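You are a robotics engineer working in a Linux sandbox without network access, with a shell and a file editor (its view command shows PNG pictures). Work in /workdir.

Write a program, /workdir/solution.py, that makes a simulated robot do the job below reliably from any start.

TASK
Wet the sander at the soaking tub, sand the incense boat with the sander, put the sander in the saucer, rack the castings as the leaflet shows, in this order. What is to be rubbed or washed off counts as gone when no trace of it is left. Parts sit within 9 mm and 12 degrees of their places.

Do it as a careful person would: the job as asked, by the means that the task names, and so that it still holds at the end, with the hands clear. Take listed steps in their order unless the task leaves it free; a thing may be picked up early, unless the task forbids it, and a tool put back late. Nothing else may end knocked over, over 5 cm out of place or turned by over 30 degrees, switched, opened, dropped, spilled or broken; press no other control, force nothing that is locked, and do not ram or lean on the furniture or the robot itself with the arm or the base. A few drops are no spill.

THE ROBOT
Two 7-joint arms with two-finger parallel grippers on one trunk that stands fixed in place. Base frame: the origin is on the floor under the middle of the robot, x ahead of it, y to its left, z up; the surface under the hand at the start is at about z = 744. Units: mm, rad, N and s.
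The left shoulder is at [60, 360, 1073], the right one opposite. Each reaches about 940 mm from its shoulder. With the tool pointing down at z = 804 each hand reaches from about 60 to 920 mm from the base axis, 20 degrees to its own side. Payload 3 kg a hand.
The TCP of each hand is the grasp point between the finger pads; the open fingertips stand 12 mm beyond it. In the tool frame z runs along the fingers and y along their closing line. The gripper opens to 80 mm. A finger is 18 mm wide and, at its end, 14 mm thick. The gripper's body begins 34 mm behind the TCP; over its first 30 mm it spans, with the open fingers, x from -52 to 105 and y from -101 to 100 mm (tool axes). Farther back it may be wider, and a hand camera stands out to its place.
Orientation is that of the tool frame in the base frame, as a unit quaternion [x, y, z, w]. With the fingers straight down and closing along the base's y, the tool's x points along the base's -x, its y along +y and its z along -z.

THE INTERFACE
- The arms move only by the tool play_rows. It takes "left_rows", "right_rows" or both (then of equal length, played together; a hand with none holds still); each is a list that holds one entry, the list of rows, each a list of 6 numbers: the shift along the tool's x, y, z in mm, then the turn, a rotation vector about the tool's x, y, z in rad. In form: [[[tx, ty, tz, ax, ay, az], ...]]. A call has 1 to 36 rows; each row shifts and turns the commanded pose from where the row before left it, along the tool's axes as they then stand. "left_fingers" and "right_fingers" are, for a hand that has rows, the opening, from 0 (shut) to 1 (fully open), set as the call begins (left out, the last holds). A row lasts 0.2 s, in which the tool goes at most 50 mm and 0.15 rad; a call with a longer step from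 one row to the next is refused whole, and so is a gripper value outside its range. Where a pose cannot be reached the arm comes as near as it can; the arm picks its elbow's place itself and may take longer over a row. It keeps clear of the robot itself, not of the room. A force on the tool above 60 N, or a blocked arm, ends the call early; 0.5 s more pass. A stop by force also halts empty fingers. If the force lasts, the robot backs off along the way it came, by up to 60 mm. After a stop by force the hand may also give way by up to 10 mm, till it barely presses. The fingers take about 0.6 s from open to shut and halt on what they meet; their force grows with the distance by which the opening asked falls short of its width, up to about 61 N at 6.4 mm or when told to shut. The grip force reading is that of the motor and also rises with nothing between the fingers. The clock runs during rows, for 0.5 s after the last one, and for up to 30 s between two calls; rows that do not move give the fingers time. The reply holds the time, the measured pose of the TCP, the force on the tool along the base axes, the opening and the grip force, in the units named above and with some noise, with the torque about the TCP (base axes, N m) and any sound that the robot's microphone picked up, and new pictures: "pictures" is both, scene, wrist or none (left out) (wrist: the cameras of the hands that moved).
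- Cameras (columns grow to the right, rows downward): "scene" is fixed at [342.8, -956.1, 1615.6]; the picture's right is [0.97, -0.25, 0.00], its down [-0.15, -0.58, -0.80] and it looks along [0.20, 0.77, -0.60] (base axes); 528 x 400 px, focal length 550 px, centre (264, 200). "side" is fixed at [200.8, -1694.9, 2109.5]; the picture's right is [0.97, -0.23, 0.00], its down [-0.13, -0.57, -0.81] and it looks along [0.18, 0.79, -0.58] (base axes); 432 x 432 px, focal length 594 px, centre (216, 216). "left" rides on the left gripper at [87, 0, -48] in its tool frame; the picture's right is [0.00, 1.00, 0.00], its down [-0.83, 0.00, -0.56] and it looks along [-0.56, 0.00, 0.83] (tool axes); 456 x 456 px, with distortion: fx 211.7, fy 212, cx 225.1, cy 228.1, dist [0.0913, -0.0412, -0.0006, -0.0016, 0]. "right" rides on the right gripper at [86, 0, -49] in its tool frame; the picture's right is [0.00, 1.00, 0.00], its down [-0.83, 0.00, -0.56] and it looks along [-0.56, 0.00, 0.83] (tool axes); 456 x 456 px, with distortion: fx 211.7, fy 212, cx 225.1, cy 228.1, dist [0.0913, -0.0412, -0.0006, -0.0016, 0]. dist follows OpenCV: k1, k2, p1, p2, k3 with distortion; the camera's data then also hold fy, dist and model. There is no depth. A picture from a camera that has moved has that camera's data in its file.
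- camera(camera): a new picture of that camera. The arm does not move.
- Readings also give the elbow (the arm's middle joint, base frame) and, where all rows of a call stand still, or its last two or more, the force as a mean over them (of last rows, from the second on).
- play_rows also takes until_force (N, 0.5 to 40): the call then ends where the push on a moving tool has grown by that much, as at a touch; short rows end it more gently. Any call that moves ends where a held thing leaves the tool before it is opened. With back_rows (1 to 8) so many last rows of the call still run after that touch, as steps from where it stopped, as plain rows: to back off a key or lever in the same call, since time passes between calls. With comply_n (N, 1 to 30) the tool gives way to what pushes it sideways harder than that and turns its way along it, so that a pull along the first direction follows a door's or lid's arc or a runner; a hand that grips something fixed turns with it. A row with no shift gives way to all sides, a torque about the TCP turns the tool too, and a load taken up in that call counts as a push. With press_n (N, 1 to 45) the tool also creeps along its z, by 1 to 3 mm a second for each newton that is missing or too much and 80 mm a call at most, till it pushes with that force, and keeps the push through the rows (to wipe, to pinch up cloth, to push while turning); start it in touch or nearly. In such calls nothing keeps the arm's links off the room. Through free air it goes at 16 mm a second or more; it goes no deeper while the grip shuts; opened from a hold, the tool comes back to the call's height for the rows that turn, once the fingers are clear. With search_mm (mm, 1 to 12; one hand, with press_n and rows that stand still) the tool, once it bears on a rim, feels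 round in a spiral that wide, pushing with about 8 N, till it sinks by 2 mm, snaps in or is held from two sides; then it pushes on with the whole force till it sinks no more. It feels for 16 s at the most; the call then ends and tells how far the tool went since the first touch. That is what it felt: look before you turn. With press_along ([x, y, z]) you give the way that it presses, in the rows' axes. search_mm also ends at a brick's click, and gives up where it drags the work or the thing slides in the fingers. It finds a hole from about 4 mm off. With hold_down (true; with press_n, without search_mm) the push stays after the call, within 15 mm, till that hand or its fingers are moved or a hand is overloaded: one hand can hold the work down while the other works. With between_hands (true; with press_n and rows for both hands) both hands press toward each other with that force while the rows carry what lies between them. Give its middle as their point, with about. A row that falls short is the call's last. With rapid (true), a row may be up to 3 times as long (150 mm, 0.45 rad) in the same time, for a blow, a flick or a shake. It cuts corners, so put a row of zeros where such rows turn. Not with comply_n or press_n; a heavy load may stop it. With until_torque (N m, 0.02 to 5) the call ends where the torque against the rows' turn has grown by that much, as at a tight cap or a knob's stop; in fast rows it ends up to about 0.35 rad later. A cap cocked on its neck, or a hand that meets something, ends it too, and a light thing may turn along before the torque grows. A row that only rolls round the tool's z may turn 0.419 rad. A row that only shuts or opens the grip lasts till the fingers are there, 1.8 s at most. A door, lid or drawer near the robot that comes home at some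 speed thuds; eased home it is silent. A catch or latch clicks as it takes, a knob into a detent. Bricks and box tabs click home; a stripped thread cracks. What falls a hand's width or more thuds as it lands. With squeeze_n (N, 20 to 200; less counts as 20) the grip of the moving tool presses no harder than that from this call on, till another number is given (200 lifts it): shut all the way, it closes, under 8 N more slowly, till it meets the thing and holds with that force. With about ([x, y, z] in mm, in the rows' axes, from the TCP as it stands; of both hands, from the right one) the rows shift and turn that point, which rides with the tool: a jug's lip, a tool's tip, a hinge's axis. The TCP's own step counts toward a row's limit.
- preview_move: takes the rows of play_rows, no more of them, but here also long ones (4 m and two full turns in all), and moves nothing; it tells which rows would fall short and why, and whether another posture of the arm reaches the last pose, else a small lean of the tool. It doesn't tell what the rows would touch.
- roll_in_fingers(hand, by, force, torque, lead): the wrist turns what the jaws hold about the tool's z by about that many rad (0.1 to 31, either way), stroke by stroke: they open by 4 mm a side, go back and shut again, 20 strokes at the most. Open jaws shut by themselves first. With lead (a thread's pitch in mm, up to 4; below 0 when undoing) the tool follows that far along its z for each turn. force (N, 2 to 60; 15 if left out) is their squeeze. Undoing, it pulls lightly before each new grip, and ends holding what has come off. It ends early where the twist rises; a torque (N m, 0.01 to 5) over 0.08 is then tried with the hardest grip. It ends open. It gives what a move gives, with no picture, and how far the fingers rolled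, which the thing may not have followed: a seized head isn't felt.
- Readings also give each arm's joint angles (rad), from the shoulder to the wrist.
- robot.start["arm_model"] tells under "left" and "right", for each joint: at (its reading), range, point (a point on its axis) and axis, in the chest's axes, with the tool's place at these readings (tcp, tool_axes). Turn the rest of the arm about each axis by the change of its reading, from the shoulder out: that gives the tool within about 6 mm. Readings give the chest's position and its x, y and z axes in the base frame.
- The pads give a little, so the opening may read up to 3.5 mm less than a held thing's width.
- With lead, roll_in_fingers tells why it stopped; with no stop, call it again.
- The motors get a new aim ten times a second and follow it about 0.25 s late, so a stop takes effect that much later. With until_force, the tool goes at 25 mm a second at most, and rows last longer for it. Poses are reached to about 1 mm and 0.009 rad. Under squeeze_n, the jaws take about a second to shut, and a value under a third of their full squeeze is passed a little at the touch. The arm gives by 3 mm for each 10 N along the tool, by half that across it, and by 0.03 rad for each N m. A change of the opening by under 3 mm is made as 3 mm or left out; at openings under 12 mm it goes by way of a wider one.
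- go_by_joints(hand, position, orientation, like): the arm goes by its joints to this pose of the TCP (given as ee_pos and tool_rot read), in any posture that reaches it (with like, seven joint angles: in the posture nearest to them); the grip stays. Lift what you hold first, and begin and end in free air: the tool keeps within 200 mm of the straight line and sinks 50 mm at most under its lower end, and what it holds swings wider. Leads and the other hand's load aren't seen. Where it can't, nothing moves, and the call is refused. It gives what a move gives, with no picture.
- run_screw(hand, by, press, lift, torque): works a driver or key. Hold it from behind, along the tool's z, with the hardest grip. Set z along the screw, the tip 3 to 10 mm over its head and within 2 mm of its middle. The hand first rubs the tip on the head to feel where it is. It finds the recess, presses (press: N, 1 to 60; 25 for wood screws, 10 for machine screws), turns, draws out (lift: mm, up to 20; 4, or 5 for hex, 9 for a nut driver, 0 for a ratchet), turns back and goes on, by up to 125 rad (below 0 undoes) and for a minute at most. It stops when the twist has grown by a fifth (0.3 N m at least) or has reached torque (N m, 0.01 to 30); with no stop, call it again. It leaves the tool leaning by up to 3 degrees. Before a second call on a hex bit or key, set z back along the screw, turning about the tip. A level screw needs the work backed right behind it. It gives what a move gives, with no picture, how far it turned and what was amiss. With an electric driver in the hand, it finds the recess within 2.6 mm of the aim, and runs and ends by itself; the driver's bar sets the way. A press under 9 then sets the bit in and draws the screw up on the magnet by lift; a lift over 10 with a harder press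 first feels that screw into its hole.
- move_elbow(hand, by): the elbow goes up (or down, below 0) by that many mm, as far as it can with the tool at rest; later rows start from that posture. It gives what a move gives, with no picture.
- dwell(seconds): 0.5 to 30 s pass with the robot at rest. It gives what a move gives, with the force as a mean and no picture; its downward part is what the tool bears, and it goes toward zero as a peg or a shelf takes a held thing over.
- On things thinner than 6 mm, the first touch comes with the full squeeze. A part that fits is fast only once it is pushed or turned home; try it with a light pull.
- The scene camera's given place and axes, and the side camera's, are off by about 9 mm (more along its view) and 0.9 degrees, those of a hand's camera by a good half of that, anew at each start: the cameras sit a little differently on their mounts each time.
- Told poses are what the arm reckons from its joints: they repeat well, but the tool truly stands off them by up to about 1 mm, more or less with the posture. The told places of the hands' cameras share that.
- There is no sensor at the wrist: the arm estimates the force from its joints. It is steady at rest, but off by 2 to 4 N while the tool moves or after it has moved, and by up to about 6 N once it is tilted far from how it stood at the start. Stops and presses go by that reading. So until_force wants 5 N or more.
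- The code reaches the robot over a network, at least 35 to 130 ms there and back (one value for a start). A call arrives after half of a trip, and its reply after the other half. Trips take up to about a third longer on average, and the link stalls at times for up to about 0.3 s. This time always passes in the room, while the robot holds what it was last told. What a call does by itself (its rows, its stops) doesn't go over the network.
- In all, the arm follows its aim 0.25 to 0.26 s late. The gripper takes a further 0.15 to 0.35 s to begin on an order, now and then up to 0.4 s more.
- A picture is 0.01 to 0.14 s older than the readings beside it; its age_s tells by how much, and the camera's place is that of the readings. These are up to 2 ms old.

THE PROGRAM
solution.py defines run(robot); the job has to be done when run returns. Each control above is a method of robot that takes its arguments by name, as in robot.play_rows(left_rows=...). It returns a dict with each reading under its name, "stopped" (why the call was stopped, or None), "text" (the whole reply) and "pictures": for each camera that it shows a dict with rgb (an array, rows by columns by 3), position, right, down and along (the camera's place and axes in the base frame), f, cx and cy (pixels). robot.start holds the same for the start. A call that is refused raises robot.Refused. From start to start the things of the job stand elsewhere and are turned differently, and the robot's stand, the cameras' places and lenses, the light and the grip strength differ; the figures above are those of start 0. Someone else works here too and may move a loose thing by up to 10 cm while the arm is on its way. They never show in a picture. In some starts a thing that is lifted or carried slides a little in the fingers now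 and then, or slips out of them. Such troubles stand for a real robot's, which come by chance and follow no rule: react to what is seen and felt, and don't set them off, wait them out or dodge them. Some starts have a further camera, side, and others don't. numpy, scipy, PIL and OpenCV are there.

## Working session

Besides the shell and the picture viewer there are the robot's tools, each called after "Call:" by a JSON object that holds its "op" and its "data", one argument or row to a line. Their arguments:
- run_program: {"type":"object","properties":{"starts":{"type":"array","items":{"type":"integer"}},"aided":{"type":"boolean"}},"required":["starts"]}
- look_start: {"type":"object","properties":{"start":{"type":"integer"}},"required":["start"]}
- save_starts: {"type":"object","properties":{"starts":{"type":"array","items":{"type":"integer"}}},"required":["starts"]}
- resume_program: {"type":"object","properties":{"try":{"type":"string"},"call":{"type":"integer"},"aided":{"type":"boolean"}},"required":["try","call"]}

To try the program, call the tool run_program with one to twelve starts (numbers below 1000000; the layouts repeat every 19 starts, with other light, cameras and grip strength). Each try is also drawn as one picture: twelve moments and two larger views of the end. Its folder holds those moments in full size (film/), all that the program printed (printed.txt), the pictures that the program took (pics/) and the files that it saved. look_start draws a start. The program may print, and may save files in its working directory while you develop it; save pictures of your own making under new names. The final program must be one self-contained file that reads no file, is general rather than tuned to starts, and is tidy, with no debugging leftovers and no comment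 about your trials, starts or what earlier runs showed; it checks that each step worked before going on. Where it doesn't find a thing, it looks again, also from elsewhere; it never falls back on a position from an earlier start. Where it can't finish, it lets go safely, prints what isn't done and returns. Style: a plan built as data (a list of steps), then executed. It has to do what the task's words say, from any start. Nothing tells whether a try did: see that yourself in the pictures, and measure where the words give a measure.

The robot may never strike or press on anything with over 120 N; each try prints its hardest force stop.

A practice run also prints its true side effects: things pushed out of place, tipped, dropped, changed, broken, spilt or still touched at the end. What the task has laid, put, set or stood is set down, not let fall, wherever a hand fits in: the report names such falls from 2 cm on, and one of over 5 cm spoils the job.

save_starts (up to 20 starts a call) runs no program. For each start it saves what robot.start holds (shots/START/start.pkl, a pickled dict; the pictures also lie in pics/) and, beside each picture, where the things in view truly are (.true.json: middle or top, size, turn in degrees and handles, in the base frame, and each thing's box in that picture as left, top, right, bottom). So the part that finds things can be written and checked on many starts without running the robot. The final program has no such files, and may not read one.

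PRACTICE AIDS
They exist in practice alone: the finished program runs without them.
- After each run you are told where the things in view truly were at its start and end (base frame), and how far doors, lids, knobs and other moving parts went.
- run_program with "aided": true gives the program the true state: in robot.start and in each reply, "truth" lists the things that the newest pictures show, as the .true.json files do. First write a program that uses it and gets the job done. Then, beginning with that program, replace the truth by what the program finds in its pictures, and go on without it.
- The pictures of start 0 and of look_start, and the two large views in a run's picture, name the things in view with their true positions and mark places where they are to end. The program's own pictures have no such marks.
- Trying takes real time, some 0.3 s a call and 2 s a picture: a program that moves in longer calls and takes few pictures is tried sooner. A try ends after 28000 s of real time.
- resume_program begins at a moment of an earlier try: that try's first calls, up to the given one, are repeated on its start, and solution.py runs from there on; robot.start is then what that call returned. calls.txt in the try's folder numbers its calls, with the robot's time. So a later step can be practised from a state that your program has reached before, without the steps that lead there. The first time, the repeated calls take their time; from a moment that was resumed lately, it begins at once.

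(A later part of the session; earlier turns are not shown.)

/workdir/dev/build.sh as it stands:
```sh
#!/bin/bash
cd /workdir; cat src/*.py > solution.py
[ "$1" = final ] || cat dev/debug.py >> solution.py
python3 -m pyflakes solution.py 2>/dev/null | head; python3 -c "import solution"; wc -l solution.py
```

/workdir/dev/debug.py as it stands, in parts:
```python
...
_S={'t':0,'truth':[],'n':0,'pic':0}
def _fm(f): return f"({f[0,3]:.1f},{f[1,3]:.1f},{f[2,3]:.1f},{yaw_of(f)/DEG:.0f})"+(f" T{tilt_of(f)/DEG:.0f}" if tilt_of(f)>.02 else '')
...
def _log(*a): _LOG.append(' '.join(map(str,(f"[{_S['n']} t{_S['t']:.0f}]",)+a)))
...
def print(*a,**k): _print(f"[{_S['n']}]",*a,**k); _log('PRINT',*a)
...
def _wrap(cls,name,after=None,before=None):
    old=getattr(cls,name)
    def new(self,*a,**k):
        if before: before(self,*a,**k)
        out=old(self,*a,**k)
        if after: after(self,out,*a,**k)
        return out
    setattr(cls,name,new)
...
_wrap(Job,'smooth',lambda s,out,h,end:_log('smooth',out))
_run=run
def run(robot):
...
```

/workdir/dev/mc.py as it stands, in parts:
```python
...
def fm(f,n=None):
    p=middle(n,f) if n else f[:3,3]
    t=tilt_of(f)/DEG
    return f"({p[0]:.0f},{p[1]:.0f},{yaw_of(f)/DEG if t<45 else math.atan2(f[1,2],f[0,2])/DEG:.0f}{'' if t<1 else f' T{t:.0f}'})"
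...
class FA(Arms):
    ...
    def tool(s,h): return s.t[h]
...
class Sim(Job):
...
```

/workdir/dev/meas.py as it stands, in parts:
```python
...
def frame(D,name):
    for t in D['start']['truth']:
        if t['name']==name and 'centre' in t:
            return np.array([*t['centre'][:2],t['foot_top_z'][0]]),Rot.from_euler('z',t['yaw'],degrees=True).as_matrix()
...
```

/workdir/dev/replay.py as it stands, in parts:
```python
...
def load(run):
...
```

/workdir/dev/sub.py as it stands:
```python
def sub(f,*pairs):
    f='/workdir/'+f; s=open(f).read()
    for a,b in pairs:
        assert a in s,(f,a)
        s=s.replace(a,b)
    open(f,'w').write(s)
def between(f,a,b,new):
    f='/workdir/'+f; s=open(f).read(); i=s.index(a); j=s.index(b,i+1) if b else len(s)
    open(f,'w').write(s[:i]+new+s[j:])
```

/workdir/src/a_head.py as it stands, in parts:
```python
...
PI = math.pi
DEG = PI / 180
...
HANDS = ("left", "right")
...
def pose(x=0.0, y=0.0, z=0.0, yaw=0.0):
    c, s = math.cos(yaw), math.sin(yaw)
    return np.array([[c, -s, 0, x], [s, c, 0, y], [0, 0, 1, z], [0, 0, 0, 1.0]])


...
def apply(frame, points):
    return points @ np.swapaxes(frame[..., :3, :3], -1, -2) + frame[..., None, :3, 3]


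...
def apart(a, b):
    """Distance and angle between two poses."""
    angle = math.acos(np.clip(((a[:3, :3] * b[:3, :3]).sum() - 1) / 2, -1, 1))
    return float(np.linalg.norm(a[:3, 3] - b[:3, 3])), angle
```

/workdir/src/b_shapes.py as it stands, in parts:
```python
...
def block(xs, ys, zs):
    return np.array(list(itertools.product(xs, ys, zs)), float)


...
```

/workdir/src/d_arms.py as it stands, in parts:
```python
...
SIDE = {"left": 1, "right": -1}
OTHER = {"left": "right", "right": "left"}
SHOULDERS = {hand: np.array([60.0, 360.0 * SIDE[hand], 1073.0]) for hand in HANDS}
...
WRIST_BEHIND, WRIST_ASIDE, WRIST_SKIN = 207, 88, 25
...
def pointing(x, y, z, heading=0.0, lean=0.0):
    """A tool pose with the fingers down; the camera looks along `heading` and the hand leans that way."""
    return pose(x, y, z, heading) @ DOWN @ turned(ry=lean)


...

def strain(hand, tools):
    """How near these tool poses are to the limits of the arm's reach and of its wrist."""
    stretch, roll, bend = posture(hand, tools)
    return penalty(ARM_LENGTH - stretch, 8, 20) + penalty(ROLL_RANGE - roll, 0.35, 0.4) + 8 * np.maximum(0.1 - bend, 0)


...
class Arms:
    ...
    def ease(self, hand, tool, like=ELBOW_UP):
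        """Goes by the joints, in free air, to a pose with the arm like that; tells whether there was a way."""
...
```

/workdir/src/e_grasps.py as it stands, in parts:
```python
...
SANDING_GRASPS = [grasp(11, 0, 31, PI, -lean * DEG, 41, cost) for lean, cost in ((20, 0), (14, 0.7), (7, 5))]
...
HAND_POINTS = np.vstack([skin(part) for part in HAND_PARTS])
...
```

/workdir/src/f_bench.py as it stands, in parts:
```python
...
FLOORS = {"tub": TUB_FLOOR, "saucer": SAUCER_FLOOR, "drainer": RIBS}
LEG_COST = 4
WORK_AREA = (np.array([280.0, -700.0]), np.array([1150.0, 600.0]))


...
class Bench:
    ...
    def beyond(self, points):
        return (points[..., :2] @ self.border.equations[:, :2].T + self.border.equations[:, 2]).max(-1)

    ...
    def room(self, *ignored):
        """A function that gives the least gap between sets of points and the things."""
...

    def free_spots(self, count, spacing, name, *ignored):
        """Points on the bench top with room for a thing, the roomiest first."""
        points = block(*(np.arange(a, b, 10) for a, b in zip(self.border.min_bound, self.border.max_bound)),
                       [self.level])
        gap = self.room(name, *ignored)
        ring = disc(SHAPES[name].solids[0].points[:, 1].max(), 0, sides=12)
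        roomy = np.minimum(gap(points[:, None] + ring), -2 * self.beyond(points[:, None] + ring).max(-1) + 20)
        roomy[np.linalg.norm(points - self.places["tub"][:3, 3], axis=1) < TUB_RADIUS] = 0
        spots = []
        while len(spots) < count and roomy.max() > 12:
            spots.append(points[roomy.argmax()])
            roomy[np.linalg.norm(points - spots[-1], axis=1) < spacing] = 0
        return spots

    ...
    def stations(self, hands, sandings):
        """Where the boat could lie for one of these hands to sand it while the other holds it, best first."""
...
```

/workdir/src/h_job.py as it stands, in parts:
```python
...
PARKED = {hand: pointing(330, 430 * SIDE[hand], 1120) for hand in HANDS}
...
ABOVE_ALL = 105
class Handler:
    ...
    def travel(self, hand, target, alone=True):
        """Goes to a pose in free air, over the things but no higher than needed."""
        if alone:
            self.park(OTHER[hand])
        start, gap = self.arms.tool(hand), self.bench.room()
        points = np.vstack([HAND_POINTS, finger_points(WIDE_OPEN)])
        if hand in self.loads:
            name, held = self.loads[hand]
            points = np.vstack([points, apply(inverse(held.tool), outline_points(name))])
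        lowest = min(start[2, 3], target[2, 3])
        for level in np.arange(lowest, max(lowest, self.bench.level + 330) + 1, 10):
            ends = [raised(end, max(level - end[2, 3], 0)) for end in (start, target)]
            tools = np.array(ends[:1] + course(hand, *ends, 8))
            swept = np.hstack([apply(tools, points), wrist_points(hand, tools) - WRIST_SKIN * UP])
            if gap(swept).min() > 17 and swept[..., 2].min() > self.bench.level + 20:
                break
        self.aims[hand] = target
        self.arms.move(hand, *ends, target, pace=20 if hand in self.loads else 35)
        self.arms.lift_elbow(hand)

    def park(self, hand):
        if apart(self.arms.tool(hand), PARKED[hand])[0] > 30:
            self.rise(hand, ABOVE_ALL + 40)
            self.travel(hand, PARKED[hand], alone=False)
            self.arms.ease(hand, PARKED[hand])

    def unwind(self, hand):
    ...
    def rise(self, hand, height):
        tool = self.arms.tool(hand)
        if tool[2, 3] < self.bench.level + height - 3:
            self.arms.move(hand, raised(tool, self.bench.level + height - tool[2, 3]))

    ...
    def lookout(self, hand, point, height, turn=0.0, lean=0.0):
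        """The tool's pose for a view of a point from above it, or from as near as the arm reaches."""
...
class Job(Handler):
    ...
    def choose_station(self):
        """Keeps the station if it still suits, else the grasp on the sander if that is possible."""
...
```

```bash
cd /workdir; for r in runs/067_* runs/057_*; do echo $r $(grep -m1 ' station ' $r/log.txt | cut -c1-80) ; grep 'stock level' $r/log.txt | tail -1 | cut -c1-260; done; ls runs/067_start86 runs/067_start86/film
```

```text
runs/067_start76 [38 t106] station right (581.3,-5.2,745.0,-120) [-26, -14]
[38 t106] stock level 745.0 tub(572.0,300.3,745.0,-4)0.84 leafl(913.7,104.4,745.0,-79)0.88 drain(733.4,-136.0,745.0,-83)0.82 sauce(539.3,-161.6,745.0,110)0.88 sande(524.3,30.0,745.0,71)0.88 boat(633.3,92.3,745.0,9)0.87 six-s(538.0,227.7,749.0,44)0.86 cube (499
runs/067_start77 [37 t107] station right (637.9,-120.1,745.4,-90) [-26, -14]
[37 t107] stock level 745.4 tub(568.9,205.1,745.4,179)0.82 leafl(862.0,-38.3,745.4,-85)0.88 drain(668.6,-369.1,745.4,2)0.80 sauce(479.4,-270.6,745.4,89)0.87 sande(492.3,-40.3,745.4,56)0.91 boat(623.1,-91.8,745.4,-26)0.83 cube (506.2,254.6,749.4,2)0.83 six-s(51
runs/067_start78 [38 t106] station left (624.6,0.1,745.8,90) [-26, -14]
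[38 t106] stock level 745.8 tub(625.5,256.3,745.8,1)0.86 leafl(960.4,28.6,745.8,-81)0.87 drain(760.1,-237.5,745.8,-88)0.84 sauce(560.7,-114.2,745.8,-97)0.88 sande(551.7,19.6,745.8,151)0.91 boat(761.4,40.0,745.8,-122)0.85 taper(666.2,325.3,749.8,-2)0.84 six-s(5
runs/067_start79 [37 t108] station left (719.3,-61.0,731.8,90) [-26, -14]
[37 t108] stock level 731.8 tub(730.3,202.2,731.8,-180)0.74 leafl(1029.6,-66.0,731.8,-86)0.89 drain(833.9,-340.2,731.8,-91)0.77 sauce(646.0,-235.2,731.8,-94)0.79 sande(635.2,-33.9,731.8,174)0.88 boat(805.5,-54.9,731.8,34)0.81 six-s(689.1,133.3,735.8,39)0.79 cu
runs/067_start80 [37 t114] station right (476.5,-290.1,745.7,-90) [-26, -14]
[37 t114] stock level 745.7 tub(615.9,27.9,745.7,4)0.84 leafl(841.4,-257.5,745.7,-102)0.88 drain(579.7,-462.2,745.7,-107)0.79 sauce(379.1,-380.7,745.7,85)0.84 sande(488.5,-177.2,745.7,-151)0.87 boat(609.5,-226.9,745.7,136)0.84 cube (564.5,89.3,749.7,80)0.79 ta
runs/067_start81 [38 t107] station right (636.5,6.9,748.0,-135) [-26, -14]
[38 t107] stock level 748.0 tub(587.4,299.4,748.0,1)0.86 leafl(944.5,55.1,748.0,-80)0.89 drain(730.2,-180.1,748.0,-92)0.82 sauce(537.1,-95.1,748.0,-78)0.89 sande(565.2,79.1,748.0,60)0.85 boat(726.6,80.1,748.0,21)0.85 cube (517.2,337.7,752.0,11)0.84 taper(625.9
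runs/067_start82 [38 t107] station right (629.3,11.6,749.0,-135) [-26, -14]
[38 t107] stock level 749.0 tub(540.3,289.1,749.0,173)0.85 leafl(897.7,94.3,749.0,-78)0.86 drain(728.0,-172.0,749.0,-75)0.83 sauce(548.8,-144.2,749.0,-79)0.88 sande(594.9,22.6,749.0,112)0.84 boat(722.9,54.1,749.0,-97)0.81 taper(582.3,357.3,753.0,175)0.79 cube 
runs/067_start83 [37 t113] station right (509.9,-178.7,750.4,-75) [-26, -14]
[37 t113] stock level 750.4 tub(590.8,129.0,750.4,-2)0.82 leafl(880.8,-131.1,750.4,-94)0.89 drain(656.3,-406.0,750.4,-88)0.81 sauce(487.1,-339.8,750.4,-100)0.84 sande(623.7,-167.0,750.4,178)0.88 boat(561.1,-72.4,750.4,-176)0.88 taper(641.9,190.8,754.4,-159)0.8
runs/067_start84 [36 t107] station left (635.9,-141.9,745.5,75) [-26, -14]
[36 t107] stock level 745.5 tub(724.2,93.9,745.5,177)0.72 leafl(993.0,-198.1,745.5,-97)0.91 drain(754.9,-397.2,745.5,-103)0.77 sauce(595.1,-301.7,745.5,91)0.81 sande(613.5,-122.9,745.5,-157)0.87 boat(745.4,-174.9,745.5,-31)0.84 taper(782.3,149.1,749.5,-176)0.8
runs/067_start85 [37 t112] station right (595.6,-262.0,742.0,-60) [-26, -14]
[37 t112] stock level 742.0 tub(686.5,30.7,742.0,-1)0.80 leafl(958.6,-292.4,742.0,-93)0.91 drain(703.7,-482.9,742.0,-97)0.78 sauce(536.6,-358.1,742.0,87)0.81 sande(582.6,-214.1,742.0,-21)0.89 boat(736.6,-294.9,742.0,-3)0.76 taper(741.2,89.1,746.0,-4)0.82 cube 
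runs/067_start86 [37 t113] station right (585.0,-80.4,730.7,-135) [-26, -14]
[37 t113] stock level 730.7 tub(525.8,217.6,730.7,177)0.82 leafl(853.8,50.4,730.7,-74)0.89 drain(680.9,-250.9,730.7,-71)0.82 sauce(521.4,-338.5,730.7,99)0.83 sande(473.8,-95.4,730.7,178)0.88 boat(583.6,-39.8,730.7,57)0.85 taper(559.7,290.0,734.7,0)0.82 secon(5
runs/067_start91 [37 t110] station right (612.7,-111.7,743.7,-75) [-26, -14]
[37 t110] stock level 743.7 tub(669.9,196.4,743.7,2)0.81 leafl(969.8,16.1,743.7,-87)0.88 drain(734.4,-306.7,743.7,-77)0.84 sauce(551.3,-199.5,743.7,-76)0.89 sande(601.8,-92.4,743.7,-180)0.86 boat(761.2,-45.2,743.7,113)0.85 taper(716.6,261.4,747.7,-176)0.86 six
runs/057_start55 [37 t107] station right (619.4,-65.0,733.7,-120) [-26, -14]
[37 t107] stock level 733.7 tub(570.4,232.1,733.7,179)0.83 leafl(929.4,-31.4,733.7,-82)0.87 drain(730.7,-267.6,733.7,-73)0.83 sauce(552.3,-234.8,733.7,-73)0.80 sande(532.0,-104.3,733.7,-92)0.86 boat(646.8,-12.4,733.7,-50)0.83 cube (610.9,301.0,737.7,-171)0.79 
runs/057_start65 [36 t108] station left (636.2,-141.9,744.7,75) [-26, -14]
[36 t108] stock level 744.7 tub(724.8,94.1,744.7,177)0.73 leafl(992.6,-198.4,744.7,-97)0.92 drain(754.7,-397.3,744.7,-103)0.76 sauce(594.7,-301.4,744.7,91)0.78 sande(613.6,-122.7,744.7,-157)0.81 boat(745.4,-174.6,744.7,-31)0.84 taper(782.6,149.2,748.7,4)0.82 s
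runs/057_start66 [37 t108] station right (645.5,-251.6,742.1,-30) [-26, -14]
[37 t108] stock level 742.1 tub(685.8,30.9,742.1,-176)0.79 leafl(958.1,-292.0,742.1,-93)0.89 drain(703.4,-482.6,742.1,-97)0.79 sauce(536.1,-357.7,742.1,-93)0.72 sande(582.2,-213.9,742.1,-21)0.87 boat(736.2,-294.7,742.1,-3)0.79 taper(740.7,89.3,746.1,-0)0.81 cu
runs/057_start67 [37 t113] station left (525.2,-40.8,731.1,90) [-26, -14]
[37 t113] stock level 731.1 tub(526.1,217.3,731.1,178)0.82 leafl(854.3,49.9,731.1,-74)0.87 drain(681.5,-251.9,731.1,-71)0.82 sauce(521.4,-339.2,731.1,-81)0.74 sande(474.0,-95.9,731.1,178)0.89 boat(584.0,-40.2,731.1,57)0.84 taper(560.1,289.6,735.1,-176)0.82 sec
runs/057_start68 [37 t109] station right (671.4,-120.9,742.3,-45) [-26, -14]
[37 t109] stock level 742.3 tub(612.2,163.7,742.3,3)0.78 leafl(914.0,-129.8,742.3,-96)0.87 drain(664.6,-339.4,742.3,89)0.81 sauce(507.3,-269.6,742.3,97)0.76 sande(507.3,-145.0,742.3,38)0.82 boat(683.9,-88.0,742.3,161)0.79 cube (553.4,217.7,746.3,-3)0.77 taper(
runs/057_start69 [38 t104] station left (716.9,139.4,743.3,60) [-26, -14]
[38 t104] stock level 743.3 tub(577.7,409.4,743.3,176)0.78 leafl(942.3,196.1,743.3,-74)0.91 drain(783.8,-73.1,743.3,-84)0.80 sauce(589.4,-69.9,743.3,-89)0.78 sande(565.2,59.5,743.3,153)0.87 boat(682.8,198.5,743.3,0)0.83 six-s(543.9,337.0,747.3,-135)0.82 taper(
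runs/057_start70 [37 t109] station right (570.4,-216.3,739.6,-30) [-26, -14]
[37 t109] stock level 739.6 tub(660.5,46.1,739.6,179)0.83 leafl(928.7,-232.0,739.6,-100)0.91 drain(612.7,-433.2,739.6,-101)0.82 sauce(471.4,-322.4,739.6,71)0.80 sande(532.5,-184.8,739.6,79)0.81 boat(655.3,-191.1,739.6,163)0.88 taper(719.8,99.8,743.6,6)0.83 cub
runs/057_start71 [37 t109] station right (676.8,-43.2,739.6,-90) [-26, -14]
[37 t109] stock level 739.6 tub(547.6,253.8,739.6,177)0.83 leafl(855.6,106.0,739.6,-78)0.88 drain(677.7,-252.8,739.6,12)0.81 sauce(495.0,-107.3,739.6,-58)0.77 sande(485.9,26.0,739.6,109)0.83 boat(620.3,-10.1,739.6,-118)0.78 taper(583.9,325.4,743.6,-5)0.77 seco
runs/057_start72 [37 t103] station right (613.1,-111.5,744.0,-75) [-26, -14]
[37 t103] stock level 744.0 tub(670.2,196.2,744.0,2)0.80 leafl(969.8,15.6,744.0,-87)0.90 drain(734.2,-306.6,744.0,-77)0.83 sauce(551.2,-199.1,744.0,104)0.83 sande(601.9,-92.3,744.0,-180)0.92 boat(761.2,-45.4,744.0,112)0.83 cube (605.2,243.0,748.0,4)0.85 six-s(
runs/057_start73 [37 t105] station right (619.1,-107.1,742.0,-120) [-26, -14]
[37 t105] stock level 742.0 tub(619.9,194.6,742.0,5)0.77 leafl(942.9,-22.5,742.0,-87)0.89 drain(733.0,-295.8,742.0,-99)0.79 sauce(545.2,-243.1,742.0,100)0.80 sande(608.5,-60.6,742.0,35)0.80 boat(786.2,-32.3,742.0,-73)0.81 cube (555.0,241.4,746.0,4)0.77 taper(6
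runs/057_start74 [37 t107] station right (618.5,-66.2,733.6,-120) [-26, -14]
[37 t107] stock level 733.6 tub(569.4,231.1,733.6,-2)0.85 leafl(928.7,-32.0,733.6,-81)0.88 drain(730.6,-268.7,733.6,-73)0.83 sauce(551.9,-236.0,733.6,-73)0.81 sande(531.4,-105.4,733.6,-92)0.86 boat(646.3,-13.5,733.6,-49)0.83 cube (609.7,300.0,737.6,-170)0.81 t
runs/057_start75 [36 t105] station right (606.1,-309.6,733.6,-30) [-26, -14]
[36 t105] stock level 733.6 tub(679.0,-37.6,733.6,5)0.84 leafl(905.3,-330.0,733.6,-101)0.88 drain(618.4,-522.8,733.6,-106)0.80 sauce(480.2,-350.9,733.6,65)0.74 sande(509.5,-230.3,733.6,41)0.86 boat(694.6,-319.1,733.6,176)0.78 taper(745.4,7.3,737.6,177)0.83 cub
runs/067_start86:
calls.txt
film
film.png
log.pkl
log.txt
pics
printed.txt
solution.py

runs/067_start86/film:
00_0s.png
01_86s.png
02_142s.png
03_224s.png
04_311s.png
05_492s.png
06_713s.png
07_1073s.png
08_1264s.png
09_1579s.png
10_1851s.png
11_2197s.png
```

View /workdir/start0/pics/000_scene.png

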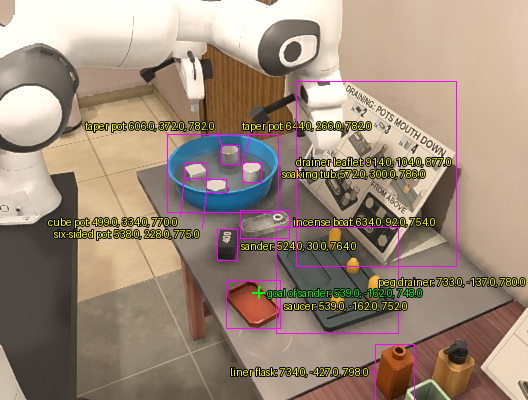

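```bash
cd /workdir; export OMP_NUM_THREADS=1 OPENBLAS_NUM_THREADS=1; cat dev/fk.py | head -60; cat dev/mc.py; python3 - <<'E'
import pickle,glob,json
L=pickle.load(open('dev/layouts.pkl','rb'))
print(type(L), list(L)[:3] if isinstance(L,dict) else len(L))
import numpy as np
for s in range(19):
    names={}
    for f in glob.glob(f'shots/{s}/**/*.true.json',recursive=True):
        d=json.load(open(f))
        for t in (d if isinstance(d,list) else d.get('things',[])):
            names[(t['name'],tuple(np.round(t.get('centre',t.get('top',[0,0,0])))))]=t
    dr=[t for (n,_),t in names.items() if n=='peg drainer'][0]
    tub=[t for (n,_),t in names.items() if n=='soaking tub'][0]
    o=[(n,t) for (n,_),t in names.items() if n not in('peg drainer','soaking tub','sander','saucer','incense boat','drainer leaflet') and 'pot' not in n.split()[-1:] and 'centre' in t]
    o.sort(key=lambda p:min(np.hypot(*(np.array(p[1]['centre'])-q['centre'])[:2]) for q in (dr,tub)))
    print(s,[(n,int(np.hypot(*(np.array(t['centre'])-dr['centre'])[:2])),int(np.hypot(*(np.array(t['centre'])-tub['centre'])[:2])),[int(v) for v in t['size']]) for n,t in o[:3]])
E
```

```text
from replay import *
start,_=pickle.load(open(rundir('036_44')+'/log.pkl','rb'))
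def fk(h,q):
    m=start['arm_model'][h]; T=np.eye(4)
    for a,p,ax,v in zip(m['at'],m['point'],m['axis'],q): T=T@pose(*p)@turned(*np.multiply(ax,v-a))@pose(*-np.array(p))
    t=pose(*m['tcp']); t[:3,:3]=np.array(m['tool_axes']).T
    return pose(z=1073)@T@t
if __name__=='__main__':
    for h,a,b in (('left',(0.6,0.8,-0.3,1.4,0.7,1.3,-2.3),(-0.2,1.0,0.8,1.4,-0.2,1.1,-1.9)),('right',[-2.423, -0.639, 2.84, 1.693, -2.363, -0.571, 1.997],[0.627, 0.365, 0.07, 2.239, 0.796, 0.168, -1.121])):
        for q in np.linspace(a,b,7): t=fk(h,q); print(t[:3,3].round(),round(tilt_of(t@DOWN)/DEG))
# logic-only Monte Carlo of the planner
from lib import *
import traceback
L=pickle.load(open('/workdir/dev/layouts.pkl','rb'))
def fm(f,n=None):
    p=middle(n,f) if n else f[:3,3]
    t=tilt_of(f)/DEG
    return f"({p[0]:.0f},{p[1]:.0f},{yaw_of(f)/DEG if t<45 else math.atan2(f[1,2],f[0,2])/DEG:.0f}{'' if t<1 else f' T{t:.0f}'})"
def wl(t): return round(math.acos(np.clip(-t[2,2],-1,1))/DEG)
def layout(s):
    P=dict(L[s][0]); tub=P['tub']
    d=(P['taper pot']+P['second taper pot'])[:2,3]/2-tub[:2,3]; psi=math.atan2(d[1],d[0])
    if 'leaflet' in P: psi=yaw_of(P['leaflet'])+PI/2
    elif abs(psi)>.5: psi=yaw_of(P['drainer'])+PI/2
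    T=pose(*tub[:3,3],psi)
    P.setdefault('leaflet',T@pose(285,-255,0,-PI/2))
    return P,T
class R:
    class Refused(Exception): pass
    start={'t':0}
class FA(Arms):
    def __init__(s): s.robot=R; s.readings={'t':0}; s.t={h:PARKED[h] for h in HANDS}
    def tool(s,h): return s.t[h]
    def play(s,*a,**k): pass
    def wound_up(s,h): return False
    def feel(s,h,t,**k): s.t[h]=t; return False
    def move(s,h,*w,**k): s.t[h]=w[-1]
class Sim(Job):
    def __init__(s,lay,seed,moves,slips):
        Job.__init__(s,R); s.arms=FA(); P,s.T=layout(lay); B=s.bench; B.places.update(P); B.level=P['tub'][2,3]; B.mark_border()
        s.rng=np.random.default_rng(seed*100+lay); s.out=[]; s.nt=s.ns=0
        s.moves=set(s.rng.integers(0,12,moves)); s.slips=set(s.rng.integers(0,12,slips))
    def survey(s): pass
    def check(s):
        for n in SEATS: s.put(n)
    def travel(s,h,t,alone=True):
        if alone: s.arms.t[OTHER[h]]=PARKED[OTHER[h]]
        if strain(h,t)==np.inf and posture(h,t)[0]>ARM_LENGTH: raise Setback('reach')
        s.arms.t[h]=t
    def park(s,h): s.arms.t[h]=PARKED[h]
    def observe(s,*a): pass
    def recover(s): pass
    def ontable(s,n,f):
        q=apply(inverse(s.T)@f,SHAPES[n].solids[0].points); return q[:,0].min()>-180 and q[:,1].max()<190 and q[:,1].min()>-660
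    def disturb(s,name):
        B=s.bench
        n=name if name in('sander','boat') and s.rng.random()<.6 else s.rng.choice(['drainer','saucer'])
        on=[o for o in CARRIED if o in B.places and B.under(B.places[o][:3,3])[0]==n]
        if on or n not in B.places: return
        for _ in range(30):
            a,d=s.rng.uniform(0,2*PI),s.rng.uniform(50,100); f=pose(d*math.cos(a),d*math.sin(a))@B.places[n]
            pts=apply(f,np.vstack([np.linspace(p,q,8) for p,q in zip(SHAPES[n].solids[0].points,np.roll(SHAPES[n].solids[0].points,1,0))]))
            if s.ontable(n,f) and B.room(n)(pts)>8 and math.dist(f[:2,3],B.places['tub'][:2,3])>160:
                B.places[n]=f; s.out.append(f'MOVED {n}{fm(f)}'); raise Setback('moved')
    def take(s,h,n,g):
        s.nt+=1; B=s.bench; s.travel(h,B.places[n]@g.tool)
        if s.nt-1 in s.moves: s.disturb(n)
        c=B.costs([B.places[n]],[g],n)[0,HANDS.index(h),0]
        if c==np.inf: s.out.append('nofit'); return False
        s.out.append(f'{n[:4]}:{h[0]} w{g.width:.0f} l{wl(B.places[n]@g.tool)} c{c:.0f}')
        s.loads[h]=Load(n,g); del B.places[n]; s.arms.readings['t']+=25; return True
    def set_down(s,h,t):
        s.ns+=1; B=s.bench; n,g=s.loads.pop(h); a=s.arms.t[h]; s.travel(h,t@g.tool); s.arms.readings['t']+=25
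        if s.ns-1 in s.slips:
            for _ in range(200):
                p=a[:3,3]+s.rng.random()*(t[:3,3]-a[:3,3])+s.rng.normal(0,20,3); base,z=B.under(p)
                rest=RESTS[n][s.rng.choice([0,1,1,1,2]) if n in POTS else s.rng.choice([0,0,1,2,3,4]) if n=='sander' else 0]
                f=pose(p[0],p[1],z,s.rng.uniform(0,2*PI))@rest
                pts=apply(f,outline_points(n)); pts=np.vstack([pts,(pts+middle(n,f))/2])
                if s.ontable(n,f) and B.room(n)(pts)>1 and B.room(n)(middle(n,f)[None])>15: break
            else: f=t
            B.places[n]=f; s.out.append(f'SLIP {fm(f,n)}{base or ""}'); raise Setback('slip')
        B.places[n]=t; s.out.append(f'>{fm(t,n)} l{wl(t@g.tool)} c{B.costs([t],[g],n)[0,HANDS.index(h),0]:.0f} |'); return True
    def drag(s,n,h,t,sh): s.bench.places[n]=sh@s.bench.places[n]; s.out.append(f'DRAG {fm(s.bench.places[n],n)}')
    def make_way(s,n,g): s.out.append('WAY'); Job.make_way(s,n,g)
    def sand_half(s,end):
        st=s.station; s.out.append(f'SAND {st.hand[0]}{fm(st.frame)}{wl(st.hold.tool)}/{wl(st.sanding.tool)} |'); del s.rough[end]; s.park(st.hand); s.arms.readings['t']+=100
def once(lay,seed,moves,slips,verbose):
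    t=time.process_time(); j=Sim(lay,seed,moves,slips); ok=True
    for st in PLAN:
        for k in range(8):
            try: getattr(j,st.action.__name__)(*st.arguments); break
            except Setback as e:
                if str(e) not in('moved','slip'): j.out.append(f'FAIL {st.words}: {e}'); ok=False; break
        if not ok: break
    print(lay,seed,'ok' if ok else 'FAILED',f'legs {j.ns} cpu {time.process_time()-t:.0f}',' '.join(j.out) if verbose else '' if ok else ' '.join(j.out[-7:]),flush=True)
    if not ok: pickle.dump((j.bench.places,j.bench.level,j.bench.border,{h:(l.name,tuple(l.grasp)) for h,l in j.loads.items()}),open(f'/tmp/fail_{lay}_{seed}.pkl','wb'))
    return j
if __name__=='__main__':
    seed,moves,slips,v=map(int,sys.argv[1:5])
    for lay in map(int,sys.argv[5:]) if sys.argv[5:] else range(19): once(lay,seed,moves,slips,v)
<class 'dict'> [0, 1, 2]
0 [('liner flask', 290, 744, [44, 44, 108])]
1 [('liner flask', 189, 758, [44, 44, 108]), ('soap pump', 223, 806, [32, 52, 108]), ('pump stand', 224, 807, [50, 50, 78])]
2 [('liner flask', 250, 757, [44, 44, 108]), ('soap pump', 296, 806, [32, 52, 108]), ('soap holder', 336, 821, [90, 56, 24])]
3 []
4 [('liner flask', 252, 731, [44, 44, 108]), ('soap pump', 286, 776, [32, 52, 108]), ('pump stand', 287, 777, [50, 50, 78])]
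5 []
6 [('liner flask', 265, 747, [44, 44, 108])]
7 []
8 []
9 []
10 [('liner flask', 267, 755, [44, 44, 108]), ('soap pump', 310, 802, [32, 52, 108]), ('pump stand', 312, 803, [50, 50, 78])]
11 [('liner flask', 251, 751, [44, 44, 108]), ('soap pump', 297, 802, [32, 52, 108])]
12 [('liner flask', 244, 759, [44, 44, 108]), ('soap pump', 281, 806, [32, 52, 108]), ('soap holder', 336, 822, [90, 56, 24])]
13 []
14 [('liner flask', 188, 708, [44, 44, 108]), ('soap pump', 237, 754, [32, 52, 108])]
15 [('liner flask', 239, 742, [44, 44, 108]), ('soap pump', 284, 788, [32, 52, 108]), ('soap holder', 326, 808, [90, 56, 24])]
16 [('liner flask', 256, 752, [44, 44, 108]), ('soap pump', 300, 803, [32, 52, 108])]
17 [('liner flask', 245, 761, [44, 44, 108]), ('soap pump', 285, 809, [32, 52, 108])]
18 []
```

```bash
cd /workdir; export OMP_NUM_THREADS=1 OPENBLAS_NUM_THREADS=1; cp -r src dev/src_bak_067; python3 - <<'E'
import sys; sys.path.insert(0,'dev')
from sub import sub
sub('src/d_arms.py',('''def strain(hand, tools):''','''def elbow_room(hand, tool, other_tool):
    """How far apart the two arms are, seen from above."""
    def line(whose, frame):
        wrist = frame[:3, 3] - WRIST_BEHIND * frame[:3, 2]
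        return np.vstack([np.linspace(SHOULDERS[whose], wrist, 20), frame[:3, 3]])[:, :2]

    return np.linalg.norm(line(hand, tool)[:, None] - line(OTHER[hand], other_tool), axis=-1).min()


def strain(hand, tools):'''))
sub('src/f_bench.py',('''    def free_spots(self, count, spacing, name, *ignored):
        """Points on the bench top with room for a thing, the roomiest first."""
        points = block(*(np.arange(a, b, 10) for a, b in zip(self.border.min_bound, self.border.max_bound)),
                       [self.level])
        gap = self.room(name, *ignored)
''','''    def grid(self):
        return block(*(np.arange(a, b, 10) for a, b in zip(self.border.min_bound, self.border.max_bound)), [self.level])

    def lay_by(self, hand):
        """The pose over its own end of the bench where a hand can wait with a load."""
        points = self.grid()
        tools = np.array([pose(*point) @ WAITING[hand] for point in points[self.beyond(points) < -55]])
        fit = (strain(hand, tools) < 2) & (self.room()(apply(tools, HAND_POINTS[::5])) > 30)
        return tools[np.where(fit, SIDE[hand] * tools[:, 1, 3], -np.inf).argmax()]

    def free_spots(self, count, spacing, name, *ignored):
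        """Points on the bench top with room for a thing, the roomiest first."""
        points, gap = self.grid(), self.room(name, *ignored)
'''),('''LEG_COST = 4
''','''LEG_COST = 4
WAITING = {hand: pointing(0, 0, 160, -SIDE[hand] * PI / 2, -20 * DEG) for hand in HANDS}
'''))
E
dev/build.sh; cat dev/lib.py | head -20; cat > dev/t30.py <<'E'
from mc import *
for lay in range(19):
    j=Sim(lay,0,0,0); B=j.bench; t=time.process_time()
    W={h:B.lay_by(h) for h in HANDS}; t=time.process_time()-t
    out=[]
    for h in HANDS:
        st=B.stations([h],SANDING_GRASPS)
        if not st: continue
        st=st[0]; o=OTHER[h]
        look=j.lookout(o,(st.frame@pose(20))[:2,3],ABOVE_ALL)
        out.append(f"{h} st{fm(st.frame)} wait({W[h][0,3]:.0f},{W[h][1,3]:.0f}) strain {strain(h,W[h]):.1f} hold {elbow_room(h,W[h],st.frame@st.hold.tool):.0f} look {elbow_room(h,W[h],look):.0f} parked {elbow_room(h,W[h],PARKED[o]):.0f}")
    j.choose_station()
    print(lay,j.station.hand,f'{t:.2f}',' | '.join(out),flush=True)
E
cd dev; python3 t30.py
```

```text
1912 solution.py
import sys,pickle,glob,time
sys.path.insert(0,'/workdir/dev')
exec(compile(''.join(open(f).read() for f in sorted(glob.glob('/workdir/src/*.py'))),'/workdir/solution.py','exec'))
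from mont import mont
np.set_printoptions(precision=2,suppress=True,linewidth=170)
NAMES={'soaking tub':'tub','incense boat':'boat','peg drainer':'drainer','drainer leaflet':'leaflet'}
def true_places(tr):
    out={}
    for t in tr:
        n=NAMES.get(t['name'],t['name'])
        if 'centre' not in t or n not in SHAPES: continue
        if n in out: n='second taper pot'
        out[n]=pose(*t['centre'][:2],t['foot_top_z'][0],t['yaw']*DEG)
    return out
def tool_of(read,h):
    T=np.eye(4); T[:3,:3]=Rotation.from_quat(read[h+'_tool_rot']).as_matrix(); T[:3,3]=read[h+'_ee_pos']; return T
def overlay(view,places,k=2,hiders=None):
    im=cv2.resize(view.rgb[...,::-1],None,fx=k,fy=k,interpolation=cv2.INTER_CUBIC)
    for n,f in places.items():
        m=match_edges(view,SHAPES[n],f,1.5,hiders[n] if hiders else None)
0 right 0.08 left st(591,54,90) wait(561,394) strain 0.3 hold 381 look 321 parked 720 | right st(581,-6,-120) wait(671,-216) strain 0.3 hold 254 look 217 parked 715
1 right 0.06 left st(648,-102,75) wait(548,298) strain 0.3 hold 448 look 395 parked 720 | right st(648,-102,-105) wait(578,-402) strain 0.3 hold 348 look 288 parked 720
2 left 0.06 left st(625,0,90) wait(615,350) strain 0.3 hold 390 look 330 parked 720 | right st(755,-30,-90) wait(715,-310) strain 0.4 hold 322 look 271 parked 720
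3 left 0.05 left st(719,-60,90) wait(699,290) strain 0.3 hold 391 look 331 parked 720
4 right 0.06 left st(457,-248,90) wait(597,122) strain 0.3 hold 433 look 377 parked 613 | right st(477,-298,-105) wait(587,-538) strain 0.4 hold 274 look 220 parked 720
5 right 0.06 left st(606,38,90) wait(556,388) strain 0.3 hold 393 look 334 parked 720 | right st(636,-2,-135) wait(676,-252) strain 0.3 hold 279 look 242 parked 719
6 right 0.06 left st(549,32,90) wait(519,382) strain 0.3 hold 391 look 331 parked 720 | right st(619,12,-135) wait(689,-248) strain 0.3 hold 291 look 260 parked 719
7 right 0.06 left st(490,-188,90) wait(570,222) strain 0.3 hold 457 look 398 parked 695 | right st(510,-178,-75) wait(600,-478) strain 0.4 hold 353 look 293 parked 720
8 left 0.06 left st(646,-160,75) wait(686,180) strain 0.3 hold 382 look 323 parked 707 | right st(716,-200,-30) wait(786,-480) strain 0.7 hold 318 look 359 parked 720
9 right 0.06 left st(585,-201,75) wait(655,119) strain 0.3 hold 368 look 308 parked 638 | right st(595,-261,-60) wait(735,-561) strain 0.6 hold 317 look 307 parked 720
10 right 0.06 left st(515,-41,90) wait(505,309) strain 0.3 hold 390 look 330 parked 720 | right st(615,-61,-135) wait(545,-341) strain 0.3 hold 324 look 272 parked 720
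11 left 0.06 left st(702,-69,120) wait(582,251) strain 0.3 hold 381 look 322 parked 718 | right st(692,-119,-45) wait(612,-409) strain 0.3 hold 322 look 302 parked 720
12 left 0.07 left st(686,138,45) wait(546,498) strain 0.4 hold 404 look 391 parked 720
13 right 0.06 left st(699,-205,105) wait(629,135) strain 0.3 hold 387 look 327 parked 640 | right st(709,-245,-45) wait(649,-515) strain 0.4 hold 300 look 338 parked 720
14 right 0.05 left st(627,6,105) wait(527,346) strain 0.3 hold 394 look 334 parked 720 | right st(667,-24,-105) wait(597,-294) strain 0.3 hold 319 look 259 parked 720
15 right 0.06 left st(583,-51,75) wait(653,289) strain 0.3 hold 387 look 327 parked 720 | right st(613,-111,-75) wait(703,-381) strain 0.4 hold 325 look 265 parked 720
16 right 0.06 left st(610,-57,90) wait(590,283) strain 0.3 hold 381 look 321 parked 720 | right st(630,-117,-120) wait(770,-377) strain 0.5 hold 318 look 285 parked 720
17 right 0.07 left st(629,-85,60) wait(559,325) strain 0.3 hold 447 look 401 parked 720 | right st(619,-65,-120) wait(689,-345) strain 0.4 hold 319 look 275 parked 720
18 right 0.08 left st(616,-279,90) wait(646,51) strain 0.3 hold 371 look 311 parked 576 | right st(606,-299,-30) wait(656,-609) strain 0.5 hold 314 look 345 parked 720
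```

```bash
cd /workdir; export OMP_NUM_THREADS=1 OPENBLAS_NUM_THREADS=1; python3 - <<'E'
import sys; sys.path.insert(0,'dev')
from sub import sub
sub('src/h_job.py',('''            self.park(OTHER[hand])
        start, gap''','''            self.park(OTHER[hand], target)
        start, gap'''),
('''    def park(self, hand):
        if apart(self.arms.tool(hand), PARKED[hand])[0] > 30:
            self.rise(hand, ABOVE_ALL + 40)
            self.travel(hand, PARKED[hand], alone=False)
            self.arms.ease(hand, PARKED[hand])
''','''    def park(self, hand, *other_aims):
        """Gets a hand out of the other's way; a load stays over the bench wherever that leaves room enough."""
        place = PARKED[hand]
        if hand in self.loads and all(apart(aim, tool)[0] > 15 for aim in other_aims for _, tool in self.bench.mishaps):
            lay_by = self.bench.lay_by(hand)
            if all(elbow_room(hand, lay_by, tool) > 210 for tool in (self.arms.tool(OTHER[hand]), *other_aims)):
                place = lay_by
        if apart(self.arms.tool(hand), place)[0] > 30:
            self.rise(hand, ABOVE_ALL + 40)
            self.travel(hand, place, alone=False)
            if place is PARKED[hand]:
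                self.arms.ease(hand, place)
'''))
sub('dev/debug.py',('''_run=run''','''_wrap(Handler,'park',lambda s,out,h,*a:h in s.loads and _S.get('pk')!=_fm(s.arms.tool(h).round(-1)) and (_S.update(pk=_fm(s.arms.tool(h).round(-1))),_log('  waits',h,_fm(s.arms.tool(h)))))
_wrap(Arms,'ease',lambda s,out,h,*a:out or _log('  EASE REFUSED',h))
_run=run'''))
sub('dev/mc.py',("def park(s,h):","def park(s,h,*a):"))
E
dev/build.sh; cat dev/t17.py
```

```text
1921 solution.py
from replay import *
# joint states at each stroke call
for run in sys.argv[1:]:
    start,log=pickle.load(open(rundir(run)+'/log.pkl','rb')); last=-99
    for i,(k,kw,o) in enumerate(log,1):
        if k=='play_rows' and kw.get('press_n')==10:
            bad=bool(o['stopped']) or 'out of reach' in o['text']
            if i-last>14 or bad:
                h='left' if 'left_rows' in kw else 'right'; s=f"{run} {i} {h[0]} {'BAD' if bad else '   '}"
                for g in HANDS:
                    t=tool_of(o,g); w=t[:3,3]-WRIST_BEHIND*t[:3,2]-SHOULDERS[g]; e=o[g+'_elbow']-SHOULDERS[g]
                    a,b=unit(np.cross(w,e)),unit(np.cross(w,UP)); sw=math.atan2(np.cross(b,a)@unit(w),a@b)
                    s+=f" | {np.round(o[g+'_joint angles'],1).tolist()} sw {sw:.2f}"
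                d=np.subtract(o['left_ee_pos'],o['right_ee_pos'])
                print(s,round(math.atan2(d[1],d[0])/DEG))
            last=i
```

Call:
{"op": "run_program", "data": {
  "starts": [86,76,80,78]
}}

```text
start 86: the program ran to its end; ended at 1048 s after 407 calls; force stops 0; side effects: none; picture: runs/068_start86/film.png
truly, at the start (base frame, mm): sander middle [473.0, -95.0, 750.0], turned 178.0 degrees; soaking tub middle [526.0, 217.0, 772.0], turned 105.0 degrees; incense boat middle [584.0, -40.0, 740.0], turned 57.0 degrees; saucer top [521.0, -339.0, 734.0], turned 99.0 degrees; peg drainer middle [680.0, -251.0, 766.0], turned -71.0 degrees; taper pot middle [598.0, 183.0, 768.0], turned 105.0 degrees; taper pot middle [559.0, 290.0, 768.0], turned 105.0 degrees; cube pot middle [453.0, 251.0, 756.0], turned 105.0 degrees; six-sided pot middle [492.0, 145.0, 761.0], turned 105.0 degrees; saucer middle [521.0, -339.0, 738.0], turned -81.0 degrees
truly, at the end (base frame, mm): sander middle [522.0, -341.0, 754.0], turned 100.0 degrees; soaking tub middle [526.0, 217.0, 772.0], turned 105.0 degrees; incense boat middle [627.0, -223.0, 753.0], turned -71.0 degrees; saucer top [521.0, -339.0, 734.0], turned 99.0 degrees; peg drainer middle [680.0, -251.0, 766.0], turned -71.0 degrees; taper pot middle [754.0, -318.0, 782.0], turned 74.0 degrees; taper pot middle [695.0, -153.0, 782.0], turned 99.0 degrees; cube pot middle [725.0, -237.0, 770.0], turned 20.0 degrees; six-sided pot middle [668.0, -348.0, 775.0], turned 50.0 degrees; saucer middle [521.0, -339.0, 738.0], turned -81.0 degrees
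[126] sand the incense boat: the left hand fell short: stopped in row 4 (left hand): the held thing left the tool; the commanded pose is now the measured one
[252] rack the incense boat: the right hand fell short: stopped in row 7 (right hand): the held thing left the tool; the commanded pose is now the measured one
[407] The job is done.

start 76: the program ran to its end; ended at 1009 s after 410 calls; force stops 0; side effects: none; picture: runs/068_start76/film.png
truly, at the start (base frame, mm): sander middle [524.0, 30.0, 764.0], turned 71.0 degrees; soaking tub middle [572.0, 300.0, 786.0], turned 105.0 degrees; incense boat middle [634.0, 92.0, 754.0], turned 9.0 degrees; saucer top [539.0, -162.0, 748.0], turned 110.0 degrees; peg drainer middle [733.0, -136.0, 780.0], turned -83.0 degrees; taper pot middle [644.0, 266.0, 782.0], turned 105.0 degrees; taper pot middle [606.0, 373.0, 782.0], turned 105.0 degrees; cube pot middle [499.0, 334.0, 770.0], turned 105.0 degrees; six-sided pot middle [538.0, 228.0, 775.0], turned 105.0 degrees; saucer middle [539.0, -162.0, 752.0], turned -70.0 degrees; liner flask middle [734.0, -426.0, 798.0], turned -79.0 degrees
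truly, at the end (base frame, mm): sander middle [540.0, -164.0, 768.0], turned 110.0 degrees; soaking tub middle [572.0, 300.0, 786.0], turned 105.0 degrees; incense boat middle [686.0, -97.0, 767.0], turned -84.0 degrees; saucer top [539.0, -162.0, 748.0], turned 110.0 degrees; peg drainer middle [733.0, -137.0, 780.0], turned -83.0 degrees; taper pot middle [769.0, -44.0, 796.0], turned 93.0 degrees; taper pot middle [792.0, -218.0, 796.0], turned 9.0 degrees; cube pot middle [779.0, -131.0, 784.0], turned -83.0 degrees; six-sided pot middle [704.0, -229.0, 789.0], turned 37.0 degrees
[239] rack the incense boat: the right hand fell short: stopped in row 6 (right hand): the held thing left the tool; the commanded pose is now the measured one
[410] The job is done.

start 80: the program ran to its end; ended at 869 s after 342 calls; force stops 0; side effects: none; picture: runs/068_start80/film.png
truly, at the start (base frame, mm): sander middle [488.0, -177.0, 765.0], turned -151.0 degrees; soaking tub middle [616.0, 28.0, 786.0], turned 80.0 degrees; incense boat middle [610.0, -226.0, 755.0], turned 136.0 degrees; saucer top [379.0, -380.0, 748.0], turned 85.0 degrees; peg drainer middle [580.0, -460.0, 781.0], turned -107.0 degrees; taper pot middle [667.0, -33.0, 783.0], turned 80.0 degrees; taper pot middle [677.0, 80.0, 783.0], turned 80.0 degrees; cube pot middle [565.0, 90.0, 771.0], turned 80.0 degrees; six-sided pot middle [555.0, -23.0, 776.0], turned 80.0 degrees; saucer middle [379.0, -380.0, 753.0], turned -95.0 degrees; liner flask middle [472.0, -688.0, 799.0], turned -102.0 degrees; soap pump middle [551.0, -745.0, 807.0], turned -102.0 degrees
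truly, at the end (base frame, mm): sander middle [378.0, -382.0, 769.0], turned -96.0 degrees; soaking tub middle [616.0, 28.0, 786.0], turned 80.0 degrees; incense boat middle [554.0, -405.0, 768.0], turned -108.0 degrees; saucer top [379.0, -380.0, 748.0], turned 85.0 degrees; peg drainer middle [580.0, -460.0, 781.0], turned -107.0 degrees; taper pot middle [599.0, -560.0, 797.0], turned 43.0 degrees; taper pot middle [651.0, -390.0, 797.0], turned 60.0 degrees; cube pot middle [630.0, -475.0, 785.0], turned -17.0 degrees; six-sided pot middle [513.0, -531.0, 790.0], turned 132.0 degrees; saucer middle [379.0, -380.0, 753.0], turned -95.0 degrees; liner flask middle [472.0, -688.0, 799.0], turned -102.0 degrees
[342] The job is done.

start 78: the program ran to its end; ended at 1188 s after 492 calls; force stops 0; side effects: none; picture: runs/068_start78/film.png
truly, at the start (base frame, mm): sander middle [552.0, 19.0, 766.0], turned 152.0 degrees; soaking tub middle [626.0, 256.0, 787.0], turned 100.0 degrees; incense boat middle [762.0, 40.0, 756.0], turned -122.0 degrees; saucer top [561.0, -114.0, 749.0], turned -97.0 degrees; peg drainer middle [760.0, -237.0, 782.0], turned -88.0 degrees; taper pot middle [695.0, 215.0, 784.0], turned 100.0 degrees; taper pot middle [666.0, 325.0, 784.0], turned 100.0 degrees; cube pot middle [557.0, 297.0, 772.0], turned 100.0 degrees; six-sided pot middle [585.0, 187.0, 777.0], turned 100.0 degrees; saucer middle [561.0, -114.0, 754.0], turned 83.0 degrees; liner flask middle [776.0, -487.0, 800.0], turned -80.0 degrees
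truly, at the end (base frame, mm): sander middle [561.0, -115.0, 770.0], turned -97.0 degrees; soaking tub middle [626.0, 256.0, 787.0], turned 100.0 degrees; incense boat middle [716.0, -194.0, 769.0], turned -89.0 degrees; saucer top [562.0, -114.0, 749.0], turned -97.0 degrees; peg drainer middle [760.0, -237.0, 782.0], turned -88.0 degrees; taper pot middle [808.0, -322.0, 798.0], turned 24.0 degrees; taper pot middle [804.0, -148.0, 798.0], turned 9.0 degrees; cube pot middle [807.0, -236.0, 786.0], turned -88.0 degrees; six-sided pot middle [722.0, -327.0, 791.0], turned 32.0 degrees
[87] sand the incense boat: the right hand met something on its way down to the boat
[339] rack a taper pot: the left hand fell short: stopped in row 29 (left hand): the held thing left the tool; the commanded pose is now the measured one
[492] The job is done.
```

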